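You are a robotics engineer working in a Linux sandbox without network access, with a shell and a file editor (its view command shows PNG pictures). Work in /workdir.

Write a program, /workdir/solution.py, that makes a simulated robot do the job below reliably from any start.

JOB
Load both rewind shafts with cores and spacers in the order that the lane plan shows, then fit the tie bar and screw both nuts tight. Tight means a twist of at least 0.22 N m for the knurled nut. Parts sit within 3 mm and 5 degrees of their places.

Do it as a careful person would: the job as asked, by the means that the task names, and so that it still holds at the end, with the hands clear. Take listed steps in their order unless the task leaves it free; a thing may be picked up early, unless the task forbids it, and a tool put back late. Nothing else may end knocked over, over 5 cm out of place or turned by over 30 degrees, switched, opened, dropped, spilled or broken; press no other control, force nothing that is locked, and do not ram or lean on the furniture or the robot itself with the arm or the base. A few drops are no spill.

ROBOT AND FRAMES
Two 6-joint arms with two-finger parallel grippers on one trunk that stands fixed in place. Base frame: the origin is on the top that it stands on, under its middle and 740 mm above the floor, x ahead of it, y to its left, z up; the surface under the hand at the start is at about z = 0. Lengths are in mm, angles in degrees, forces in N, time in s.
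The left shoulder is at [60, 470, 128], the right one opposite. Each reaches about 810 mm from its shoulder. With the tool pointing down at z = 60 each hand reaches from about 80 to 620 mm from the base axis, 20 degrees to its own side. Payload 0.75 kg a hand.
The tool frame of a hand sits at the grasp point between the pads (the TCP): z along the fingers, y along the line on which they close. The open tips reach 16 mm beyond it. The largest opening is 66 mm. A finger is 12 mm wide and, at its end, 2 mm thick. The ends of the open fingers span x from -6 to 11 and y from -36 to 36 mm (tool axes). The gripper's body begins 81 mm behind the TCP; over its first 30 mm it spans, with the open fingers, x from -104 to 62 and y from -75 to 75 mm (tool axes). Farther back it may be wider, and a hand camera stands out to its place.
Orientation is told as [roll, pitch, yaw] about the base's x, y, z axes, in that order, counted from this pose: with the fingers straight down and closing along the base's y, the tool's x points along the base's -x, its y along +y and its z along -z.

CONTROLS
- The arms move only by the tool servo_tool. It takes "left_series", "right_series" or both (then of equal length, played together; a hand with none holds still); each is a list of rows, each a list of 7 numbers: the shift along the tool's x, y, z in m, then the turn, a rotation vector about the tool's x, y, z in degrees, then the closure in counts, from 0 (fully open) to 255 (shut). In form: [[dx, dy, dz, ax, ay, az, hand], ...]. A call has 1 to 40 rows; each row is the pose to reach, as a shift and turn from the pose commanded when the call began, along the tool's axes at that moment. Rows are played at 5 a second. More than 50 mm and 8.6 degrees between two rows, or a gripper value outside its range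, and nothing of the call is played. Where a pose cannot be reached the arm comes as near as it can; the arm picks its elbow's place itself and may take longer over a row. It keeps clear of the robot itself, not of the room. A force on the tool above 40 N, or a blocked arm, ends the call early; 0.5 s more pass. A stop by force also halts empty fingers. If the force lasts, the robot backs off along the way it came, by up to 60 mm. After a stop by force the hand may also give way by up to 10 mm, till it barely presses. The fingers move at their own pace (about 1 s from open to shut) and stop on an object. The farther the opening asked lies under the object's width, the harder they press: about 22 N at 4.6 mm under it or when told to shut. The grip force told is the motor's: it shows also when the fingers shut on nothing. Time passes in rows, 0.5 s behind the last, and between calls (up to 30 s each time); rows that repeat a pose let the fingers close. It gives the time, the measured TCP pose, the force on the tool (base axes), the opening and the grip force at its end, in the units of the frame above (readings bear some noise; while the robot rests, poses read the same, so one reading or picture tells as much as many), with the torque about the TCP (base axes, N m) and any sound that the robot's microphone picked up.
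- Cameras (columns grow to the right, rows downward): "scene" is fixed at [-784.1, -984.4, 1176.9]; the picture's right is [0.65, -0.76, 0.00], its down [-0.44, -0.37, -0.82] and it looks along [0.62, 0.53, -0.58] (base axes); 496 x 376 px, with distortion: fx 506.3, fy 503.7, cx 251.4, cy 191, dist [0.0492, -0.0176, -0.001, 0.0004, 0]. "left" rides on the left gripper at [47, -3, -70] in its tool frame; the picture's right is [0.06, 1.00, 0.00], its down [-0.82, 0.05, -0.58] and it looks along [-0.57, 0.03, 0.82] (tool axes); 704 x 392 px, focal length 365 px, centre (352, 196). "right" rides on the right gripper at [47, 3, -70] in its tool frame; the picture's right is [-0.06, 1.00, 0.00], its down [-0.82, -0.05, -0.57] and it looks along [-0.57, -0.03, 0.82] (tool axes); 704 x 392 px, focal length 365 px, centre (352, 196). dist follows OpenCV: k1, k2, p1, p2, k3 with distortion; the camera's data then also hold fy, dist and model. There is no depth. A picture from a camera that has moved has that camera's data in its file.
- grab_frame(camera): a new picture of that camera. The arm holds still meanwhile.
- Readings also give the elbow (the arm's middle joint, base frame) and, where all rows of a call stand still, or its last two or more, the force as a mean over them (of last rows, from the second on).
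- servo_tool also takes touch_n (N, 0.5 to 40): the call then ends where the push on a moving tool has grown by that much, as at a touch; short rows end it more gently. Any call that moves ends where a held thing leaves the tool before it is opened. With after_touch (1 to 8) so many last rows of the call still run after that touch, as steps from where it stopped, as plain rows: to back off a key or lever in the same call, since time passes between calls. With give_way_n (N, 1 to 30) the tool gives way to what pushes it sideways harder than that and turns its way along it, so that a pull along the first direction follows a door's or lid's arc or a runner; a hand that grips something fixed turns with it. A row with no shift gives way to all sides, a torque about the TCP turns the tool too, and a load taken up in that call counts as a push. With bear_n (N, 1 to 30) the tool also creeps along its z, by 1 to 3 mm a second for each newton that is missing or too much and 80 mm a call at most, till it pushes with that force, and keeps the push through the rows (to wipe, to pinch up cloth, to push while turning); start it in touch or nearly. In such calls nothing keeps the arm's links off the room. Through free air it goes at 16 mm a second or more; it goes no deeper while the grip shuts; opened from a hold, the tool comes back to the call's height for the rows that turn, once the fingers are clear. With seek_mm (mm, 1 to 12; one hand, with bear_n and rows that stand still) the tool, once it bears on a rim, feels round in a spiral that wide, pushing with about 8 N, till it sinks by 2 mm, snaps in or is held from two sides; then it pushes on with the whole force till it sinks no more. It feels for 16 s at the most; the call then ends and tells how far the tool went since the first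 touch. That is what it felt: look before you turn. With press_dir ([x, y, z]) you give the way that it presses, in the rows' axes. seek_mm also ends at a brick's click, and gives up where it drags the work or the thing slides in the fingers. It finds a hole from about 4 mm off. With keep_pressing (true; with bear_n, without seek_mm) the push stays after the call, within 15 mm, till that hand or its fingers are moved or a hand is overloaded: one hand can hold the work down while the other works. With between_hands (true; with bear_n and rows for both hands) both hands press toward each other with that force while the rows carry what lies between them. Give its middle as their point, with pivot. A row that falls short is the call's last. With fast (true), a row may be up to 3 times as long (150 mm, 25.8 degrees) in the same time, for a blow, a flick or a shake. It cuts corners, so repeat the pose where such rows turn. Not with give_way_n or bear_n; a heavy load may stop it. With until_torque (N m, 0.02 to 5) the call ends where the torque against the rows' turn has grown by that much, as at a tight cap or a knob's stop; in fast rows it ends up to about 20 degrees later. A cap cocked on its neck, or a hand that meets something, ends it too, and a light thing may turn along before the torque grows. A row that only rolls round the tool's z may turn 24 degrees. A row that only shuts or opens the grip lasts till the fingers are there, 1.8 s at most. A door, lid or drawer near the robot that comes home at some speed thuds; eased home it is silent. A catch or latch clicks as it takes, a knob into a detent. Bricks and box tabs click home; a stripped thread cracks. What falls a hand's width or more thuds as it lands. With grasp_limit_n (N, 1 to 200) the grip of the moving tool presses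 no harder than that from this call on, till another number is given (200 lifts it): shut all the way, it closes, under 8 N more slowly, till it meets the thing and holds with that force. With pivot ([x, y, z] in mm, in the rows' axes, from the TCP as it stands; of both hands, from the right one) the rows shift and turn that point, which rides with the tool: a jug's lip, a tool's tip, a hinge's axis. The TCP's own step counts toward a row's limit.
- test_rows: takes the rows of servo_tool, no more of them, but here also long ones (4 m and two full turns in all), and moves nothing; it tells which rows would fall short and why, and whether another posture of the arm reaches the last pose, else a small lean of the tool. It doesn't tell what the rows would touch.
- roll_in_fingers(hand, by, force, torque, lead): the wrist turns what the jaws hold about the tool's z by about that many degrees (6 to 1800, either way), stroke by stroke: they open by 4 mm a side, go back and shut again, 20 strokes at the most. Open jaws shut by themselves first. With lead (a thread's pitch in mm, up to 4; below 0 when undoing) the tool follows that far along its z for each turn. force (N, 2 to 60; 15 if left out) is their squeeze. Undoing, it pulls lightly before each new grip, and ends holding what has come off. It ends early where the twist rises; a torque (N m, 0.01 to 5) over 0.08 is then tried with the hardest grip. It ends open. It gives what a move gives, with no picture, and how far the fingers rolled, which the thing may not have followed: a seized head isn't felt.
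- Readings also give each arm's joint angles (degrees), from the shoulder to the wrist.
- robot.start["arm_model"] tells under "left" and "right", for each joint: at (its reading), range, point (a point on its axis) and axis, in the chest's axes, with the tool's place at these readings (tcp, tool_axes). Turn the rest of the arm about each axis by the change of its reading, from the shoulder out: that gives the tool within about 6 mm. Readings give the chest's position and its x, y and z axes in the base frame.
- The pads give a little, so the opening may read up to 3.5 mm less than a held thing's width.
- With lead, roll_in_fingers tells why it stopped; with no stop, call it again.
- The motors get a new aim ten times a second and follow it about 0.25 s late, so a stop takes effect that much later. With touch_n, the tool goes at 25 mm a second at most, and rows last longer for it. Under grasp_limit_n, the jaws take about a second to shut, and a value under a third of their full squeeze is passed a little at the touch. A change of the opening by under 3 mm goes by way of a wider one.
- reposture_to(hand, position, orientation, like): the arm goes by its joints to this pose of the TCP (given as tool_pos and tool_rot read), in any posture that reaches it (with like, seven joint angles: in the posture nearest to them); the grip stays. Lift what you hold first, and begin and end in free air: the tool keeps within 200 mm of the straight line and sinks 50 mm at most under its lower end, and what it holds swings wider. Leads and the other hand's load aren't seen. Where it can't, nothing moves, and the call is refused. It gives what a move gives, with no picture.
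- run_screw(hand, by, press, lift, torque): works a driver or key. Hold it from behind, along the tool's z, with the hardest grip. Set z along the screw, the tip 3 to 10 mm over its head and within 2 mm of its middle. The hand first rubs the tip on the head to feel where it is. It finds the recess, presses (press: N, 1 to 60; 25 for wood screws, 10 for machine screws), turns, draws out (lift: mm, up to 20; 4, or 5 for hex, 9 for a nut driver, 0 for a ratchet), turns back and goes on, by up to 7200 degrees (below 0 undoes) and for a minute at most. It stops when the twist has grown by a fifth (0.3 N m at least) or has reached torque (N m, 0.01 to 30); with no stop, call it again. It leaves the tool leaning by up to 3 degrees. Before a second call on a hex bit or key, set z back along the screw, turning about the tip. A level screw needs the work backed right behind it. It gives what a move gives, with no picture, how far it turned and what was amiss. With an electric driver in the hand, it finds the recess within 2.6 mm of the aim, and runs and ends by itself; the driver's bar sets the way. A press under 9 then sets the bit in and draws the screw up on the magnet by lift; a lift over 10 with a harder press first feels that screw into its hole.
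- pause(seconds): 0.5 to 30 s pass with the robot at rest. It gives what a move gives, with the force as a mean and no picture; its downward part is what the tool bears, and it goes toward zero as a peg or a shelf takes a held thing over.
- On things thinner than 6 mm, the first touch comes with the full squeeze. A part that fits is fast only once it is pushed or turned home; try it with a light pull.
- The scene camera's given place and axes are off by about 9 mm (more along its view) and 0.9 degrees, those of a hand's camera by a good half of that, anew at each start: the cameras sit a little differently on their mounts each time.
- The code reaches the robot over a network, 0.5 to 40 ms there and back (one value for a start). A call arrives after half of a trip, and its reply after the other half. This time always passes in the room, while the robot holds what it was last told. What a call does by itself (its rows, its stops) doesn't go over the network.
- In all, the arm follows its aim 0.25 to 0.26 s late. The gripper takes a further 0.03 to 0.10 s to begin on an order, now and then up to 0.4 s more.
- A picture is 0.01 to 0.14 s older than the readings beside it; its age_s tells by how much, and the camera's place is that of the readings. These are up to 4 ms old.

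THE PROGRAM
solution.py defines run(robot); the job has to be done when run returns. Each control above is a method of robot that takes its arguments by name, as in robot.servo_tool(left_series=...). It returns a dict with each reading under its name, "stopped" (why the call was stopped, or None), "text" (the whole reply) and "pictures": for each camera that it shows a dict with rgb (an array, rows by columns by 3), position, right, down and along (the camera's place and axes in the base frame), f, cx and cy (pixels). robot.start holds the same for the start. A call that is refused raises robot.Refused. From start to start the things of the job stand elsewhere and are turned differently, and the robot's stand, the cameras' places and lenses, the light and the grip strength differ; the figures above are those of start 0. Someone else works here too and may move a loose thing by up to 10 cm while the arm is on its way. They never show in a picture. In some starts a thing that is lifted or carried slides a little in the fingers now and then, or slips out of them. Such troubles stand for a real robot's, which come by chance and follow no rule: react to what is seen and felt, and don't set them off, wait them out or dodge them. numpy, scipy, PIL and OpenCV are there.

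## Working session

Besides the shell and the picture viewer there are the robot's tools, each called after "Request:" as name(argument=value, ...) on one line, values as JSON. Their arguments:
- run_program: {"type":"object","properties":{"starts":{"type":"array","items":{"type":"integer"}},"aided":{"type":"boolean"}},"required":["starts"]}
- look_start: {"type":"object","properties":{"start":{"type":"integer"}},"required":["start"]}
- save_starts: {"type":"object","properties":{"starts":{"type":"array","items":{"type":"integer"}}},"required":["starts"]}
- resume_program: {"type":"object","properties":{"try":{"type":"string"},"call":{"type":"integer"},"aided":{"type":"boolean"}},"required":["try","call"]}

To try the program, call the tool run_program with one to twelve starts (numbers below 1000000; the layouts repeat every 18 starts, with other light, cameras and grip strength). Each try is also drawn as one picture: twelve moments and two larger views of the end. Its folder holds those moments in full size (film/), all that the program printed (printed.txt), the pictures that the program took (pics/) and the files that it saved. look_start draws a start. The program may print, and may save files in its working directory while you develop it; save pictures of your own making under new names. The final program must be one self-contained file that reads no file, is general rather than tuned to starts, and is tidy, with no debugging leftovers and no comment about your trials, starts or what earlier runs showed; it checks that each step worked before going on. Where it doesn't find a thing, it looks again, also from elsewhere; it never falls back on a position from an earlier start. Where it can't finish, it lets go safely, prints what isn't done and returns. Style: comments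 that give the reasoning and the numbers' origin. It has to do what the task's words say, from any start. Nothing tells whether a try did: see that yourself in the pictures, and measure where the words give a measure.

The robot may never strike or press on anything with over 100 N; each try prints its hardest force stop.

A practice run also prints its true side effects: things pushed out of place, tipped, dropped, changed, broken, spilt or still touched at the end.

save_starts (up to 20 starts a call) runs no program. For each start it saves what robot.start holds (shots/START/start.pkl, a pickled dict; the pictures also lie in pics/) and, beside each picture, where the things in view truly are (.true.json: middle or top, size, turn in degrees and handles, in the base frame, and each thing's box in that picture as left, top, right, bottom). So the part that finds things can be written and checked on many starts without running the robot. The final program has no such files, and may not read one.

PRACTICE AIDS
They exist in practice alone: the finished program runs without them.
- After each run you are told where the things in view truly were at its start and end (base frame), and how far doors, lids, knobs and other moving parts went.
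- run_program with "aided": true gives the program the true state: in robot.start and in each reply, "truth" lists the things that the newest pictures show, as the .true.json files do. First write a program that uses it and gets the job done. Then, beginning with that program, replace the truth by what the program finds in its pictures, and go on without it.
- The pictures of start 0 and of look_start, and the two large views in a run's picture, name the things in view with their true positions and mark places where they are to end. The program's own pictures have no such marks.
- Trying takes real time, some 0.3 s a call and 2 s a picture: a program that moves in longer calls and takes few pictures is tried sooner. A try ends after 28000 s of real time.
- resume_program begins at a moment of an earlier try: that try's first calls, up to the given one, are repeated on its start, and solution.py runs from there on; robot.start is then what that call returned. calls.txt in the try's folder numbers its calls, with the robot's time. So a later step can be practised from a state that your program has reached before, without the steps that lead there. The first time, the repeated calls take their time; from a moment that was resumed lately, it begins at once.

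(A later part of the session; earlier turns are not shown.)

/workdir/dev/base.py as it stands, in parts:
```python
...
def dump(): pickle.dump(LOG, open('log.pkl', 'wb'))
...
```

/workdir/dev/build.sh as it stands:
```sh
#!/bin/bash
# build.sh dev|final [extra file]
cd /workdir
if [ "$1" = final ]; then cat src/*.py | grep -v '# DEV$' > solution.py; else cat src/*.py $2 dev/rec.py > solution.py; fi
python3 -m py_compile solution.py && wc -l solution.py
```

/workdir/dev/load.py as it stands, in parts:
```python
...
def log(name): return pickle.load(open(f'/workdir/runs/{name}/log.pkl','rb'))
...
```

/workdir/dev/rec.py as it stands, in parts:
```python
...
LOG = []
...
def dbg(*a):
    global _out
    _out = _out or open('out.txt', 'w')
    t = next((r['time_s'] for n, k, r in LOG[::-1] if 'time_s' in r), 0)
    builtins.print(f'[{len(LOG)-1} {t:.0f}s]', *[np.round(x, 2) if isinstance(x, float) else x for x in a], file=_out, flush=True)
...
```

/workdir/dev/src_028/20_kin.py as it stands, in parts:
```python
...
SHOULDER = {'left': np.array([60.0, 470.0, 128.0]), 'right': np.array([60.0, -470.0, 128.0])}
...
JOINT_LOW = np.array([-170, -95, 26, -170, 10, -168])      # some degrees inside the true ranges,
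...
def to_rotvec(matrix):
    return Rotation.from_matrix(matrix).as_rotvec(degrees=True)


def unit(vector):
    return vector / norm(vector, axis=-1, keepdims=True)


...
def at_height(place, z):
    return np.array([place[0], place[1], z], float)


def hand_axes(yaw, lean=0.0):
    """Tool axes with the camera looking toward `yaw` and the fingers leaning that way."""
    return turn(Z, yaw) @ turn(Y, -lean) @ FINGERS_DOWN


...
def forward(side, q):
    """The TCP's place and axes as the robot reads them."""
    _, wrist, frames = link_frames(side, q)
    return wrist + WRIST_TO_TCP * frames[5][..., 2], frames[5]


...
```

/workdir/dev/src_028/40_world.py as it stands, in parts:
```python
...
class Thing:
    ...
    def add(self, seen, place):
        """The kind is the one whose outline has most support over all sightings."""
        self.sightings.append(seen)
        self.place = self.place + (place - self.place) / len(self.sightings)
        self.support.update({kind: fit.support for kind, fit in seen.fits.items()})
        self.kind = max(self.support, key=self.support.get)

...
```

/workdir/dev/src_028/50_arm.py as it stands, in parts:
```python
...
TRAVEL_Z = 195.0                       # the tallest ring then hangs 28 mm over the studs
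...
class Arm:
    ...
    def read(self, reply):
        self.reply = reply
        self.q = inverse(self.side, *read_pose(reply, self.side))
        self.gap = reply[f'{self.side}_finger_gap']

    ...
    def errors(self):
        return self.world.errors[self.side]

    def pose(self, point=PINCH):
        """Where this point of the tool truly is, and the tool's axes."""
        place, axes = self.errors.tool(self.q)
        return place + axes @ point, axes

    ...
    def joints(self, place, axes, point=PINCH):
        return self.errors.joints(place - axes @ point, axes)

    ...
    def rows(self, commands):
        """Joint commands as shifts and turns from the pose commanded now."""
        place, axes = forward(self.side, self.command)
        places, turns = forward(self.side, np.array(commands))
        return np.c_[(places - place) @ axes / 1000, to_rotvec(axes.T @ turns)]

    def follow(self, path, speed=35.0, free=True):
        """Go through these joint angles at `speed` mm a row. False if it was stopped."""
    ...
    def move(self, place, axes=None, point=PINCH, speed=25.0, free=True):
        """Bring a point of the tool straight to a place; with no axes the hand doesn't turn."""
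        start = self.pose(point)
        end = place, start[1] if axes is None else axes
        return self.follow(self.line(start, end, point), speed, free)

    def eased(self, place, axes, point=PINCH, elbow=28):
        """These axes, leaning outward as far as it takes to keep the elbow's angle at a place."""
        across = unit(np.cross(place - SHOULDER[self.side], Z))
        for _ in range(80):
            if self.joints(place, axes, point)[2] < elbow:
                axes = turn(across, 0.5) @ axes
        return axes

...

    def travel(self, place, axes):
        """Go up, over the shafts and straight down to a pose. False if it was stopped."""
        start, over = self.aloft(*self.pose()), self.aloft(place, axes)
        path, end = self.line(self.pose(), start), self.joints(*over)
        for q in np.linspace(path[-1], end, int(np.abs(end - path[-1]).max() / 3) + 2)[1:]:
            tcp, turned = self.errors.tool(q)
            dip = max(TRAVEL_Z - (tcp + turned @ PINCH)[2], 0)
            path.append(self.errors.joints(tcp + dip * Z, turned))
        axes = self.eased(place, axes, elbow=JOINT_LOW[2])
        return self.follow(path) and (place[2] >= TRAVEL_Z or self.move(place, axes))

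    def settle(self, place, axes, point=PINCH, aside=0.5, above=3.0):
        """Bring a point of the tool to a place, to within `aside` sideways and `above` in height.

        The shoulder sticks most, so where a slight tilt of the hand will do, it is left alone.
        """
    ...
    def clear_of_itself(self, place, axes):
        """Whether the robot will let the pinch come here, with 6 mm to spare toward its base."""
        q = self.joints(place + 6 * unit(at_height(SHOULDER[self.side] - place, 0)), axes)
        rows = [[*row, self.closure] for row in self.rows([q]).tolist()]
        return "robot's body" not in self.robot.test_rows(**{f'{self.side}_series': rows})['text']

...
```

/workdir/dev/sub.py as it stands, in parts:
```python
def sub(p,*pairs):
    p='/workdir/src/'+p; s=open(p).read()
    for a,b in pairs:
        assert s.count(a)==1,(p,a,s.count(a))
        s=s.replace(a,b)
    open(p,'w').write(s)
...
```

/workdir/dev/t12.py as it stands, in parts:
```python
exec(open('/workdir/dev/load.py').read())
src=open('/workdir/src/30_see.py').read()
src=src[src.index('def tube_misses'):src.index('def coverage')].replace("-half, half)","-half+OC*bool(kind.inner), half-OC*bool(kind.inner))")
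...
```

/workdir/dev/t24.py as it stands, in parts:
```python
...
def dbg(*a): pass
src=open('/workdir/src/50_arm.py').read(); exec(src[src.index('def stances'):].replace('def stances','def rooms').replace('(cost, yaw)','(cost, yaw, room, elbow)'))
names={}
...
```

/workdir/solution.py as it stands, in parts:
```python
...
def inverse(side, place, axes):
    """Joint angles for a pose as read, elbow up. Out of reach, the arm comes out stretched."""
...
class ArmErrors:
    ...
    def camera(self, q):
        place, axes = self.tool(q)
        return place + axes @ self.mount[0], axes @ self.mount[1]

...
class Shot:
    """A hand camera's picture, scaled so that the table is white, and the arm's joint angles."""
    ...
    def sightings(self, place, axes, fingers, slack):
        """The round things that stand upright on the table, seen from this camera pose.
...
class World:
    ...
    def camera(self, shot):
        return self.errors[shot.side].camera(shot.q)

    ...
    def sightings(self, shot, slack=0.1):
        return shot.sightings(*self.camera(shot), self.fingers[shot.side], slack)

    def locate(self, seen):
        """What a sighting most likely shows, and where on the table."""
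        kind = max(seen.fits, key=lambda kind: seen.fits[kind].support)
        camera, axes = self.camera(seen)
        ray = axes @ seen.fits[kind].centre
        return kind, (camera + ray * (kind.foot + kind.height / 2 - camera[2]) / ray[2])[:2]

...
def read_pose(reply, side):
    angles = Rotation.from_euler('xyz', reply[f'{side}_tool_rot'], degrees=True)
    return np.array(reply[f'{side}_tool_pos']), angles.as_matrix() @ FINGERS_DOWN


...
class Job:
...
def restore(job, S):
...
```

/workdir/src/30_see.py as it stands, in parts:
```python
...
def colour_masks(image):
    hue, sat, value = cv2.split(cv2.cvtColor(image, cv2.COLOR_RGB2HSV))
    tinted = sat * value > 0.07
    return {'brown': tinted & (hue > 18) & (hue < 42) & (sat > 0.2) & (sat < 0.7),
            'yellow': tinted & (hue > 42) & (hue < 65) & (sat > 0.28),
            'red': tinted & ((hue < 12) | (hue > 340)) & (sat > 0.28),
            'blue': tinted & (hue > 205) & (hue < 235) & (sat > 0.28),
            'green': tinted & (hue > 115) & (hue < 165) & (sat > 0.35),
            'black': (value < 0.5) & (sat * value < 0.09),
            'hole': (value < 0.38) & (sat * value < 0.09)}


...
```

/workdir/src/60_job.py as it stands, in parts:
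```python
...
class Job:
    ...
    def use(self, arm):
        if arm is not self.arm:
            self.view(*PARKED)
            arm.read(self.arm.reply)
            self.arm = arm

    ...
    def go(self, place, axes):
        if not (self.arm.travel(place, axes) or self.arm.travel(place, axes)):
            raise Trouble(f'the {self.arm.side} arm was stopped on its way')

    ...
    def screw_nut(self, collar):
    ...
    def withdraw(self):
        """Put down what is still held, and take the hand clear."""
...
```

View /tmp/a.png

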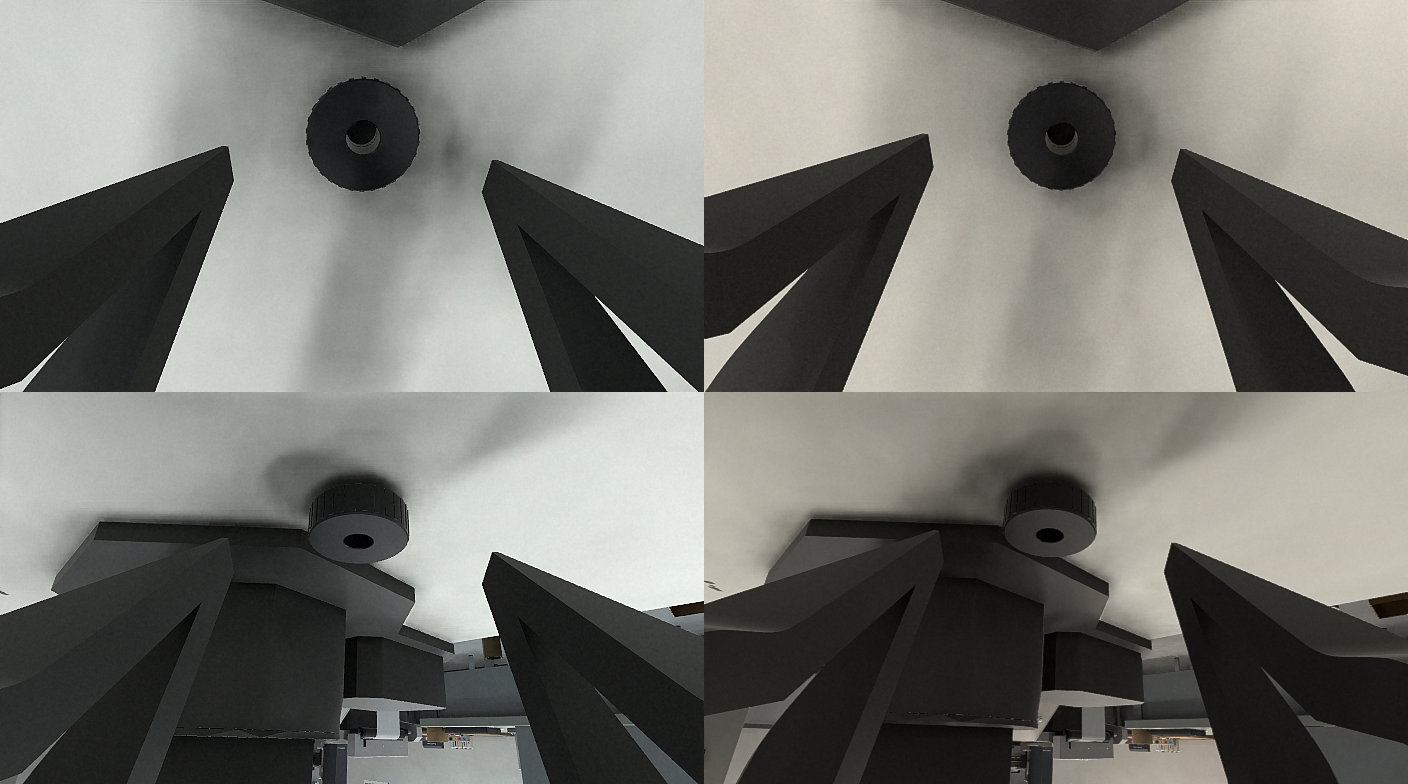

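```bash
cd /workdir; cp -r src dev/src_051; python3 - <<'E'
exec(open('dev/sub.py').read())
sub('50_arm.py',
('''    def travel(self, place, axes):
        """Go up, over the shafts and straight down to a pose. False if it was stopped."""
        start, over''','''    def route(self, place, axes):
        """Joint angles that lead up and over the shafts, till the hand is above a pose."""
        start, over'''),
('''            path.append(self.errors.joints(tcp + dip * Z, turned))
        axes = self.eased(place, axes, elbow=JOINT_LOW[2])
        return self.follow(path) and (place[2] >= TRAVEL_Z or self.move(place, axes))
''','''            path.append(self.errors.joints(tcp + dip * Z, turned))
        return path

    def travel(self, place, axes):
        """Go by the route and then straight down to a pose. False if it was stopped."""
        path, axes = self.route(place, axes), self.eased(place, axes, elbow=JOINT_LOW[2])
        return self.follow(path) and (place[2] >= TRAVEL_Z or self.move(place, axes))
'''),
('''        q = self.joints(place + 6 * unit(at_height(SHOULDER[self.side] - place, 0)), axes)
        rows = [[*row, self.closure] for row in self.rows([q]).tolist()]
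''','''        place = place + 6 * unit(at_height(SHOULDER[self.side] - place, 0))
        path = [*reversed(self.route(place, axes)[::-10]), self.joints(place, axes)]
        rows = [[*row, self.closure] for row in self.rows(path).tolist()]
'''))
E
cat > dev/_body.py <<'E'
def body(job):
    job.use(job.arms[0]); arm = job.arm
    job.go(np.array([300, 200, 250.]), hand_axes(-150, 0))
    for yaw, lean in ((-75,-16), (100, 0), (120, 20), (135, 32), (60, 0), (135, 0)):
        t0 = time.time()
        ok = arm.clear_of_itself(np.array([94.15, 341.5, 8]), hand_axes(yaw, lean))
        dbg(yaw, lean, ok, time.time() - t0, len(LOG[-1][1]['left_series']), np.array(LOG[-1][1]['left_series'])[:, 5].round(), LOG[-1][2]['text'])
    for yaw, lean in ((-75,-16), (100, 0), (110, 20), (60, 0)):
        ok = arm.clear_of_itself(np.array([294.15, 241.5, 8]), hand_axes(yaw, lean))
        dbg(yaw, lean, ok, np.array(LOG[-1][1]['left_series'])[:, 5].round(), LOG[-1][2]['text'])
    job.screw_nut(job.world.collars['B'])
    job.withdraw()
E
python3 dev/resume.py runs/051_start301/state12.pkl dev/_body.py
```

```text
1579 solution.py
call 475
```

Request:
resume_program(try="051_start301", call=475, aided=true)

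```text
start 301: the program ran to its end; ended at 1193 s after 189 calls; force stops 0; side effects: none; picture: runs/053_start301/film.png
truly, at the start (base frame, mm): narrow core middle [446.0, -36.0, 8.0], turned -126.0 degrees; narrow spacer middle [214.0, -166.0, 8.0], turned 124.0 degrees; medium spacer middle [361.0, -370.0, 11.0], turned -123.0 degrees; medium core middle [215.0, 291.0, 11.0], turned -13.0 degrees; narrow core middle [293.0, 278.0, 8.0], turned 105.0 degrees; narrow spacer middle [59.0, -203.0, 8.0], turned -175.0 degrees; wide spacer middle [369.0, -237.0, 15.0], turned 96.0 degrees; wide core middle [434.0, 103.0, 15.0], turned 159.0 degrees; medium core middle [445.0, -190.0, 11.0], turned -31.0 degrees; medium spacer middle [422.0, 262.0, 11.0], turned 161.0 degrees; tie bar middle [137.0, 55.0, 6.0], turned -119.0 degrees; knurled nut middle [99.0, 338.0, 9.0], turned 107.0 degrees; knurled nut middle [355.0, -149.0, 9.0], turned 37.0 degrees; lane plan middle [602.0, -186.0, 133.0], turned -90.0 degrees; leaflet middle [609.0, 255.0, 133.0], turned -93.0 degrees
truly, at the end (base frame, mm): narrow core middle [314.0, 87.0, 64.0], turned -110.0 degrees; narrow spacer middle [314.0, -28.0, 27.0], turned 126.0 degrees; medium spacer middle [314.0, -28.0, 112.0], turned -76.0 degrees; medium core middle [314.0, 88.0, 112.0], turned -23.0 degrees; narrow core middle [314.0, 88.0, 27.0], turned 85.0 degrees; narrow spacer middle [314.0, -28.0, 64.0], turned 163.0 degrees; wide spacer middle [314.0, 88.0, 86.0], turned 126.0 degrees; wide core middle [314.0, -28.0, 86.0], turned 134.0 degrees; medium core middle [314.0, -28.0, 46.0], turned -17.0 degrees; medium spacer middle [314.0, 88.0, 46.0], turned 144.0 degrees; tie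 bar middle [313.0, 30.0, 129.0], turned -90.0 degrees; knurled nut middle [314.0, -28.0, 143.0], turned -83.0 degrees; knurled nut middle [314.0, 88.0, 143.0], turned 87.0 degrees
```

```bash
cd /workdir; grep -v settle runs/053_start301/out.txt | cut -c1-330 | head -40
```

```text
[3 883s] -75 -16 True 0.16 5 [ -9. -32. -54. -75. -78.] every row is in reach
[4 883s] 100 0 True 0.38 11 [  -6.  -33.  -60.  -87. -115. -142. -169.  164.  136.  109.  106.] left hand would fall short: row 8, 9, 10, 11 (row 8: joint 6 at its end (1 is at the shoulder); short by 5.0 mm and 69.0 degrees; no clear posture reaches the last pose from here; it does with the tool turned by [7.0, 13.0, -1.0] degr
[5 883s] 120 20 False 0.2 4 [14. 51. 87. 84.] left hand would fall short: row 4 (row 4: the arm would meet the robot's body; short by 19.0 mm and 0.0 degrees; no clear posture reaches the last pose from here; it does with the tool turned by [8.0, -11.0, -5.0] degrees about the base axes)
[6 883s] 135 32 False 0.15 4 [ 3. 38. 71. 68.] left hand would fall short: row 4 (row 4: the arm would meet the robot's body; short by 30.0 mm and 1.0 degrees; no clear posture reaches the last pose from here; it does with the tool turned by [10.0, -8.0, -8.0] degrees about the base axes)
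[7 883s] 60 0 True 0.33 9 [ -24.  -51.  -78. -104. -131. -157.  176.  149.  146.] left hand would fall short: row 7, 8, 9 (row 7: joint 6 at its end (1 is at the shoulder); short by 8.0 mm and 79.0 degrees; no clear posture reaches the last pose from here)
[8 883s] 135 0 False 0.19 3 [30. 74. 71.] left hand would fall short: row 3 (row 3: the arm would meet the robot's body; short by 78.0 mm and 2.0 degrees; no clear posture reaches the last pose from here)
[9 883s] -75 -16 True [-16. -46. -75. -78.] every row is in reach
[10 883s] 100 0 True [  -7.  -37.  -68.  -98. -129. -160.  170.  139.  109.  106.] left hand would fall short: row 7, 8, 9, 10 (row 7: joint 6 at its end (1 is at the shoulder); short by 4.0 mm and 98.0 degrees; another posture of the arm reaches the last pose)
[11 883s] 110 20 True [ -21.  -51.  -81. -111. -141. -170.  157.  127.   98.   95.] left hand would fall short: row 7, 8, 9, 10 (row 7: joint 6 at its end (1 is at the shoulder); short by 4.0 mm and 87.0 degrees; another posture of the arm reaches the last pose)
[12 883s] 60 0 True [ -28.  -59.  -89. -120. -150.  179.  149.  146.] left hand would fall short: row 6, 7, 8 (row 6: joint 6 at its end (1 is at the shoulder); short by 5.0 mm and 108.0 degrees; another posture of the arm reaches the last pose)
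[61 959s] plan nut 13.65 [ 96.35 341.43] left -75 -16 None
[66 968s] NOT THERE [('nut', array([180.44, 101.32])), ('nut', array([ 96.35, 341.43]))]
[68 971s] plan nut 14.91 [ 92.51 341.39] left -75 -16 None
[76 985s] gripped 34.8 33.1 [ 1.95 -0.13 11.9 ]
[77 985s] put down [180. -25.   0.] -135
[80 993s] fit nut [ 1.37  0.01 -0.7  -4.44 -0.  ] 0.69
[82 995s] fit nut [ 0.13  0.   -0.3  -1.37 -0.  ] 0.69
[84 996s] fit nut [-0.14  0.01  0.4   1.65 -0.  ] 0.67
[86 998s] fit nut [ 0.09 -0.01 -0.24 -0.83 -0.  ] 0.65
[87 1000s] lowered 0.0 [ 0.52  0.04 -0.41] 34.8 [([181.0, -29.0, 10.0], 5)]
[90 1007s] plan nut 2.05 [181.54 -24.71] right 75 0 60.48
[100 1030s] gripped 34.8 32.7 [ 0.75  0.11 11.14]
[102 1034s] fit nut [ 1.26 -0.11 -0.62  2.01  0.  ] 0.86
[105 1037s] fit nut [ 0.04  0.01 -0.08 -0.25 -0.  ] 0.72
[106 1040s] lowered 138.5 [0.   0.14 4.97] 34.8 [([314.0, -28.0, 153.0], 0)]
[108 1046s] lowered 151.47 [-0.26 -0.36 -8.33] 34.8 [([314.0, -28.0, 152.0], 0)]
[109 1047s] lowered 143.47 [-0.31 -0.47 -0.35] 34.8 [([314.0, -28.0, 152.0], 0)]
[115 1061s] gripped 35.4 8.7 [ 0.52 -0.02 12.85]
[116 1064s] stroke 143.22 0.05 [([314.0, -28.0, 151.0], 0), ([314.0, 88.0, 144.0], 0)]
[119 1073s] gripped 34.6 7.1 [ 0.26  0.08 14.43]
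[120 1076s] stroke 141.93 0.04 [([314.0, -28.0, 150.0], 0), ([314.0, 88.0, 144.0], 0)]
[123 1084s] gripped 35.1 8.8 [ 0.58  0.15 13.99]
[124 1088s] stroke 140.64 0.07 [([314.0, -28.0, 148.0], 0), ([314.0, 88.0, 144.0], 0)]
[127 1097s] gripped 35.4 9.5 [-0.53  0.12 14.21]
[128 1101s] stroke 139.36 0.03 [([314.0, -28.0, 147.0], 0), ([314.0, 88.0, 144.0], 0)]
[131 1109s] gripped 35.4 8.4 [-0.34 -0.12 11.37]
[132 1112s] stroke 138.07 0.06 [([314.0, -28.0, 146.0], 0), ([314.0, 88.0, 144.0], 0)]
[138 1125s] gripped 35.1 8.5 [-0.06 -0.14 13.5 ]
[139 1128s] stroke 136.79 0.05 [([314.0, -28.0, 145.0], 0), ([314.0, 88.0, 144.0], 0)]
[143 1138s] gripped 34.3 7.1 [ 0.21  0.17 10.24]
```

```bash
cd /workdir; python3 - <<'E'
exec(open('dev/sub.py').read())
sub('50_arm.py',
('''        """Joint commands as shifts and turns from the pose commanded now."""
        place, axes = forward(self.side, self.command)
        places, turns = forward(self.side, np.array(commands))
        return np.c_[(places - place) @ axes / 1000, to_rotvec(axes.T @ turns)]
''','''        """A path of joint commands as shifts and turns from the pose commanded now."""
        place, axes = forward(self.side, self.command)
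        places, turns = forward(self.side, np.array(commands))
        vectors = to_rotvec(axes.T @ turns)
        for before, after in itertools.pairwise(vectors):
            if norm(after - before) > 180:         # past half a turn, go on the same way round
                after -= 360 * unit(after)
        return np.c_[(places - place) @ axes / 1000, vectors]
'''))
E
dev/build.sh dev; nproc; ls runs/*/state0.pkl | wc -l; ls runs/*/state0.pkl | cut -d/ -f2 | tr '\n' ' '; ls dev
```

```text
1564 solution.py
2
105
016_start12 016_start13 016_start15 016_start16 016_start2 016_start3 017_start12 017_start13 017_start15 017_start16 017_start2 017_start3 018_start12 018_start15 018_start16 018_start17 018_start2 018_start3 019_start0 019_start1 019_start10 019_start11 019_start12 019_start2 019_start4 019_start5 019_start6 019_start7 019_start8 019_start9 020_start14 020_start18 020_start19 020_start20 020_start21 020_start22 020_start23 020_start24 020_start26 020_start27 020_start28 020_start7 023_start14 023_start16 023_start8 023_start9 025_start29 025_start34 025_start39 026_start11 026_start21 026_start29 026_start3 026_start34 026_start39 027_start41 027_start42 027_start43 027_start44 027_start45 027_start46 027_start47 027_start48 027_start49 027_start50 027_start51 027_start52 034_start103 038_start103 038_start53 038_start54 038_start55 038_start56 038_start57 038_start58 038_start59 038_start60 038_start61 038_start62 038_start63 042_start49 042_start56 042_start57 042_start64 042_start65 042_start66 042_start67 042_start68 042_start69 042_start70 042_start71 042_start72 046_start1214 046_start1219 046_start1223 051_start1219 051_start1223 051_start300 051_start301 051_start302 051_start303 051_start304 051_start305 051_start49 051_start70 _body.py
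_extra.py
_probe.py
b1.py
b2.py
b3.py
b4.py
b5.py
base.py
build.sh
cal1.pkl
cal1.py
cal2.pkl
cal2.py
cal3.pkl
cal3.py
cal4.py
cal5.py
calerr.py
capture.py
cover.py
dims.py
dims2.py
dims3.py
e1.py
ev.sh
f1.py
final_024.py
final_028.py
final_043.py
fing.py
fitx.py
fr.py
fr2.py
fr3.py
fr4.py
fr5.py
ghosts.py
held.pkl
kin.py
lift.py
lint.py
load.py
m.py
mkset.py
mont.py
ortho.py
plot.py
rec.py
resume.py
seq.py
sheet.py
show.py
slides.py
src_016
src_018
src_020
src_022
src_024
src_026
src_027
src_028
src_051
sub.py
t1.py
t10.py
t11.py
t12.py
t13.py
t14.py
t15.py
t16.py
t17.py
t18.py
t19.py
t2.py
t20.py
t21.py
t22.py
t23.py
t24.py
t25.py
t3.py
t4.py
t5.py
t6.py
t7.py
t8.py
t9.py
tight.py
vis.py
```

```bash
cd /workdir; cat dev/load.py; cat > dev/black.py <<'E'
import sys, glob, pickle, numpy as np, cv2
src=open('/workdir/solution.py').read()
exec(src); dbg=lambda *a:None
class FR:
    def __init__(s,st): s.start=st
def masks_for(img, variant):
    hue, sat, value = cv2.split(cv2.cvtColor(cv2.GaussianBlur(img,(0,0),0.7), cv2.COLOR_RGB2HSV))
    if variant==0: th=0.5
    else:
        k,f,lo={1:(15,0.6,0.3),2:(25,0.6,0.35)}[variant]
        th=np.clip(f*cv2.dilate(value,np.ones((k,k))),lo,0.5)
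    return {'black':(value<th)&(sat*value<0.09)}
rows=[]
for d in sys.argv[2:]:
    L=pickle.load(open(d+'/log.pkl','rb'))
    sts=sorted(glob.glob(d+'/state*.pkl'),key=lambda f:int(f.split('state')[-1][:-4]))
    job=Job(FR(L[0][2])); restore(job,pickle.load(open(sts[-1],'rb'))); w=job.world
    last=L[0][2]
    for j,(n,k,r) in enumerate(L):
        if 'left_tool_pos' in r: last=r
        if n!='grab_frame': continue
        side=k['camera']
        if last[side+'_finger_gap']<62: continue
        s=Shot(side,inverse(side,*read_pose(last,side)),r['pictures'][side])
        nuts=[np.array(t['centre']) for t in r.get('truth',[]) if 'nut' in t['name'] and t['centre'][2]<15]
        res=[]
        for v in range(3):
            s.masks=masks_for(s.image,v)
            res.append([(w.locate(o)[0].name,w.locate(o)[1]) for o in w.sightings(s)])
        rows.append((d,j,w.camera(s)[0],nuts,w.collars['B'].place,res))
pickle.dump(rows,open(sys.argv[1],'wb'))
E
(python3 dev/black.py /tmp/b1.pkl runs/051_* runs/042_* runs/025_* > /tmp/b1.txt 2>&1 &) ; time python3 dev/black.py /tmp/b2.pkl runs/038_* runs/027_*; sleep 20; cat /tmp/b1.txt; ls -la /tmp/b?.pkl
```

```text
import glob, pickle, sys
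exec(''.join(open(f).read() for f in sorted(glob.glob('/workdir/src/*.py'))))
np.set_printoptions(precision=2, suppress=True, linewidth=200)
def log(name): return pickle.load(open(f'/workdir/runs/{name}/log.pkl','rb'))
def shots_of(L, upto=None):
    out=[]; last=L[0][2]
    for i,e in enumerate(L[:upto]):
        n,k,r=e[:3]
        if 'time_s' in r: last=r
        for side in SIDES:
            if side in r.get('pictures',{}):
                s=Shot(side,inverse(side,*read_pose(last,side)),r['pictures'][side]); s.i=i; s.gap=last[side+'_finger_gap']; out.append(s)
    return out
def truth_of(L):
    T={}
    for e in L:
        for t in e[2].get('truth',[]):
            if 'centre' in t: T[t['name'],tuple(t['centre'])]=t
    return list(T.values())
def dbg(*a): print(*a)
-rw-r--r-- 1 agent agent 438101 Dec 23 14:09 /tmp/b2.pkl
real	2m33.382s
user	2m27.315s
sys	0m2.644s
```

```bash
cd /workdir; sleep 15; cat > dev/black2.py <<'E'
import pickle, numpy as np
from numpy.linalg import norm
from collections import Counter
rows=pickle.load(open('/tmp/b1.pkl','rb'))+pickle.load(open('/tmp/b2.pkl','rb'))
C=Counter()
for d,j,cam,nuts,cb,res in rows:
    near='near' if cam[2]<170 else 'far'
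    for n in nuts:
        key=tuple(int(any(k=='nut' and norm(p-n[:2])<14 for k,p in r)) for r in res)
        if near=='near' and norm(n[:2]-cam[:2])>130: continue
        C[near,'nut',key]+=1
        if near=='near' and len(set(key))>1: print(d,j,key)
    key=tuple(int(any(k=='collar B' and norm(p-cb)<5 for k,p in r)) for r in res); C[near,'collar',key]+=1
    for v,r in enumerate(res):
        C['false',v]+=sum(1 for k,p in r if norm(p-cb)>5 and all(norm(p-n[:2])>14 for n in nuts))
for k in sorted(C,key=str): print(k,C[k])
E
python3 dev/black2.py
```

```text
runs/051_start1219 507 (0, 1, 1)
runs/051_start300 83 (0, 1, 0)
runs/042_start66 76 (0, 0, 1)
('false', 0) 12
('false', 1) 13
('false', 2) 13
('far', 'collar', (0, 0, 0)) 1103
('far', 'collar', (0, 1, 0)) 8
('far', 'collar', (0, 1, 1)) 7
('far', 'collar', (1, 0, 1)) 3
('far', 'collar', (1, 1, 1)) 992
('far', 'nut', (0, 0, 0)) 2587
('far', 'nut', (0, 1, 0)) 7
('far', 'nut', (0, 1, 1)) 4
('far', 'nut', (1, 0, 0)) 1
('far', 'nut', (1, 0, 1)) 4
('far', 'nut', (1, 1, 1)) 1378
('near', 'collar', (0, 0, 0)) 705
('near', 'collar', (1, 1, 1)) 17
('near', 'nut', (0, 0, 0)) 105
('near', 'nut', (0, 0, 1)) 1
('near', 'nut', (0, 1, 0)) 1
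('near', 'nut', (0, 1, 1)) 1
('near', 'nut', (1, 1, 1)) 133
```

```bash
cd /workdir; python3 - <<'E'
exec(open('dev/sub.py').read())
sub('30_see.py',
('''    tinted = sat * value > 0.07
''','''    tinted = sat * value > 0.07
    # In a shadow the table is dark too, so there a black thing has to be darker still.
    black = np.clip(0.6 * cv2.dilate(value, np.ones((25, 25))), 0.35, 0.5)
'''),("'black': (value < 0.5)","'black': (value < black)"))
E
dev/build.sh dev; cat > dev/moves.py <<'E'
import glob,pickle,numpy as np
from numpy.linalg import norm
seen=set(); out=[]
for f in sorted(glob.glob('runs/0[1-5]*/state0.pkl')):
    d=f[:-11]
    if 'NOT THERE' not in open(d+'/out.txt').read(): out.append((d,None)); continue
    L=pickle.load(open(d+'/log.pkl','rb'))
    T0=[t for t in L[0][2].get('truth',[]) if t['centre'][2]<20]
    found=set()
    held=False
    for j,(n,k,r) in enumerate(L):
        for t in r.get('truth',[]):
            c=np.array(t['centre'])
            if c[2]<20 and all(norm(c-u['centre'])>8 for u in T0 if u['name']==t['name']):
                src=[u for u in T0 if u['name']==t['name'] and norm(c-u['centre'])<105]
                key=(t['name'],tuple((c//10)[:2]))
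                if src and key not in found:
                    found.add(key); u=min(src,key=lambda u:norm(c-u['centre'])); print(d[5:],j,t['name'],u['centre'][:2],c[:2],round(norm(c-u['centre'])),t['yaw']-u['yaw'])
    out.append((d,1))
print(len(out),sum(1 for d,x in out if x))
E
python3 dev/moves.py; ls shots | head -30 | tr '\n' ' '
```

```text
1566 solution.py
016_start3 57 narrow core [207.0, 48.0] [191. 130.] 84 -1.0
017_start12 174 wide spacer [477.0, -149.0] [ 501. -178.] 38 2.0
017_start12 363 knurled nut [285.0, 21.0] [248. -46.] 77 -75.0
017_start12 366 knurled nut [285.0, 21.0] [227. -47.] 89 -75.0
017_start12 507 knurled nut [285.0, 21.0] [231. -27.] 72 -30.0
017_start12 510 knurled nut [285.0, 21.0] [230. -32.] 76 -31.0
017_start12 632 knurled nut [285.0, 21.0] [374.  16.] 89 91.0
017_start12 636 knurled nut [285.0, 21.0] [227. -54.] 95 -2.0
017_start12 694 knurled nut [285.0, 21.0] [225. -63.] 103 12.0
017_start12 724 knurled nut [285.0, 21.0] [230. -56.] 95 95.0
017_start12 916 knurled nut [285.0, 21.0] [229. -28.] 74 -150.0
017_start15 147 narrow core [309.0, 284.0] [219. 295.] 91 -4.0
017_start16 235 medium spacer [387.0, -333.0] [ 450. -340.] 63 2.0
017_start2 57 narrow core [246.0, -33.0] [174.  33.] 98 1.0
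018_start17 97 medium spacer [344.0, 201.0] [411. 195.] 67 -3.0
019_start11 75 narrow spacer [502.0, -164.0] [ 495. -109.] 55 -4.0
019_start4 100 medium spacer [468.0, 217.0] [405. 248.] 70 -4.0
019_start5 165 wide spacer [447.0, -376.0] [ 425. -453.] 80 5.0
019_start7 97 medium spacer [180.0, 86.0] [205. 163.] 81 2.0
019_start9 81 narrow spacer [313.0, -350.0] [ 260. -344.] 53 1.0
020_start21 57 narrow core [207.0, 48.0] [135. -15.] 96 1.0
020_start23 183 wide core [268.0, 145.0] [290. 216.] 74 2.0
020_start23 193 wide core [268.0, 145.0] [289. 215.] 73 1.0
020_start24 177 wide spacer [495.0, 0.0] [488. -54.] 54 1.0
020_start27 203 wide core [312.0, 307.0] [226. 351.] 97 -6.0
020_start7 155 narrow spacer [356.0, -215.0] [ 367. -253.] 40 -11.0
023_start16 143 narrow spacer [321.0, -242.0] [ 281. -250.] 41 -39.0
023_start16 472 medium spacer [387.0, -333.0] [ 352. -279.] 64 -123.0
025_start34 57 narrow core [513.0, 147.0] [435. 175.] 83 3.0
025_start39 102 medium spacer [156.0, -71.0] [  80. -128.] 95 -3.0
025_start39 225 wide spacer [409.0, -205.0] [ 376. -174.] 45 22.0
026_start3 114 medium core [85.0, 324.0] [ 27. 285.] 70 -5.0
027_start43 191 wide core [445.0, 161.0] [496. 185.] 56 3.0
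027_start46 177 wide spacer [202.0, -28.0] [139. -82.] 83 5.0
027_start48 252 medium spacer [495.0, 26.0] [487. 100.] 74 2.0
027_start50 215 wide core [164.0, 288.0] [110. 278.] 55 -1.0
038_start103 178 narrow spacer [59.0, -203.0] [  92. -164.] 51 6.0
038_start56 105 medium spacer [457.0, 324.0] [378. 307.] 81 1.0
038_start60 97 medium spacer [171.0, 187.0] [253. 177.] 83 -4.0
038_start61 237 medium core [493.0, 343.0] [429. 293.] 81 -1.0
042_start49 246 medium core [215.0, 291.0] [231. 361.] 72 10.0
042_start57 156 narrow core [391.0, 160.0] [448. 138.] 61 6.0
042_start65 269 medium core [512.0, 147.0] [456. 128.] 59 0.0
042_start67 57 narrow core [293.0, 278.0] [331. 195.] 91 0.0
042_start68 287 medium core [101.0, 37.0] [129. -49.] 90 2.0
042_start69 141 narrow core [309.0, 284.0] [242. 296.] 68 -1.0
042_start71 204 wide core [218.0, 254.0] [274. 267.] 57 6.0
046_start1214 166 narrow spacer [221.0, -240.0] [ 246. -159.] 85 -4.0
046_start1223 272 tie bar [204.0, 81.0] [189.   5.] 77 0.0
051_start300 168 narrow spacer [213.0, -479.0] [ 140. -513.] 81 1.0
051_start301 162 narrow spacer [59.0, -203.0] [ 120. -221.] 64 352.0
051_start301 170 narrow spacer [59.0, -203.0] [ 119. -221.] 63 352.0
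051_start304 132 medium core [488.0, -80.0] [ 454. -158.] 85 3.0
051_start305 233 medium core [291.0, 372.0] [366. 344.] 80 4.0
051_start49 163 narrow spacer [59.0, -203.0] [ 104. -168.] 57 1.0
105 48
0 1 10 103 11 12 13 14 15 16 17 2 3 4 5 6 7 8 9 
```

```bash
cd /workdir; python3 - <<'E'
import glob,json,numpy as np
from numpy.linalg import norm
rng=np.random.default_rng(0); P=[]
for s in range(18):
    T={}
    for f in glob.glob(f'shots/{s}/pics/*.true.json')+glob.glob(f'shots/{s}/*.true.json'):
        j=json.load(open(f)); j=j if isinstance(j,list) else j.get('things',j)
        for t in j:
            c=t.get('centre') or t.get('middle')
            if c and c[2]<20: T[tuple(c)]=t['name']
    P+=[c[:2] for c in T]
P=np.array(P); print(len(P))
a=rng.uniform(0,6.283,(len(P),2000)); r=rng.uniform(50,100,a.shape)
Q=P[:,None]+np.stack([r*np.cos(a),r*np.sin(a)],-1)
ds=norm(np.stack([Q[...,0]-60,abs(Q[...,1])-470],-1),axis=-1); dm=norm(Q,axis=-1)
for R in (90,100,110,120,130,140): print('shoulder',R,(ds<R).mean().round(4))
for R in (50,70,90,100,110): print('mast',R,(dm<R).mean().round(4))
print('x<0',(Q[...,0]<0).mean(), 'x<30',(Q[...,0]<30).mean(), 'x>520',(Q[...,0]>520).mean())
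print(np.sort(norm(np.c_[P[:,0]-60,abs(P[:,1])-470],axis=1))[:12].round(), np.sort(norm(P,axis=1))[:8].round())
E
```

```text
229
shoulder 90 0.0016
shoulder 100 0.0027
shoulder 110 0.004
shoulder 120 0.0057
shoulder 130 0.0077
shoulder 140 0.0101
mast 50 0.0017
mast 70 0.0049
mast 90 0.0098
mast 100 0.0131
mast 110 0.0177
x<0 0.002980349344978166 x<30 0.011475982532751092 x>520 0.07353056768558952
[148. 153. 159. 172. 182. 188. 199. 200. 210. 211. 216. 234.] [108. 121. 121. 123. 124. 128. 137. 148.]
```

```bash
cd /workdir; dev/build.sh dev; python3 dev/lint.py
```

```text
1566 solution.py
unknown attrs {'SPREAD'}
unknown names set()
unused ['__init__', '_', 'run']
long []
```

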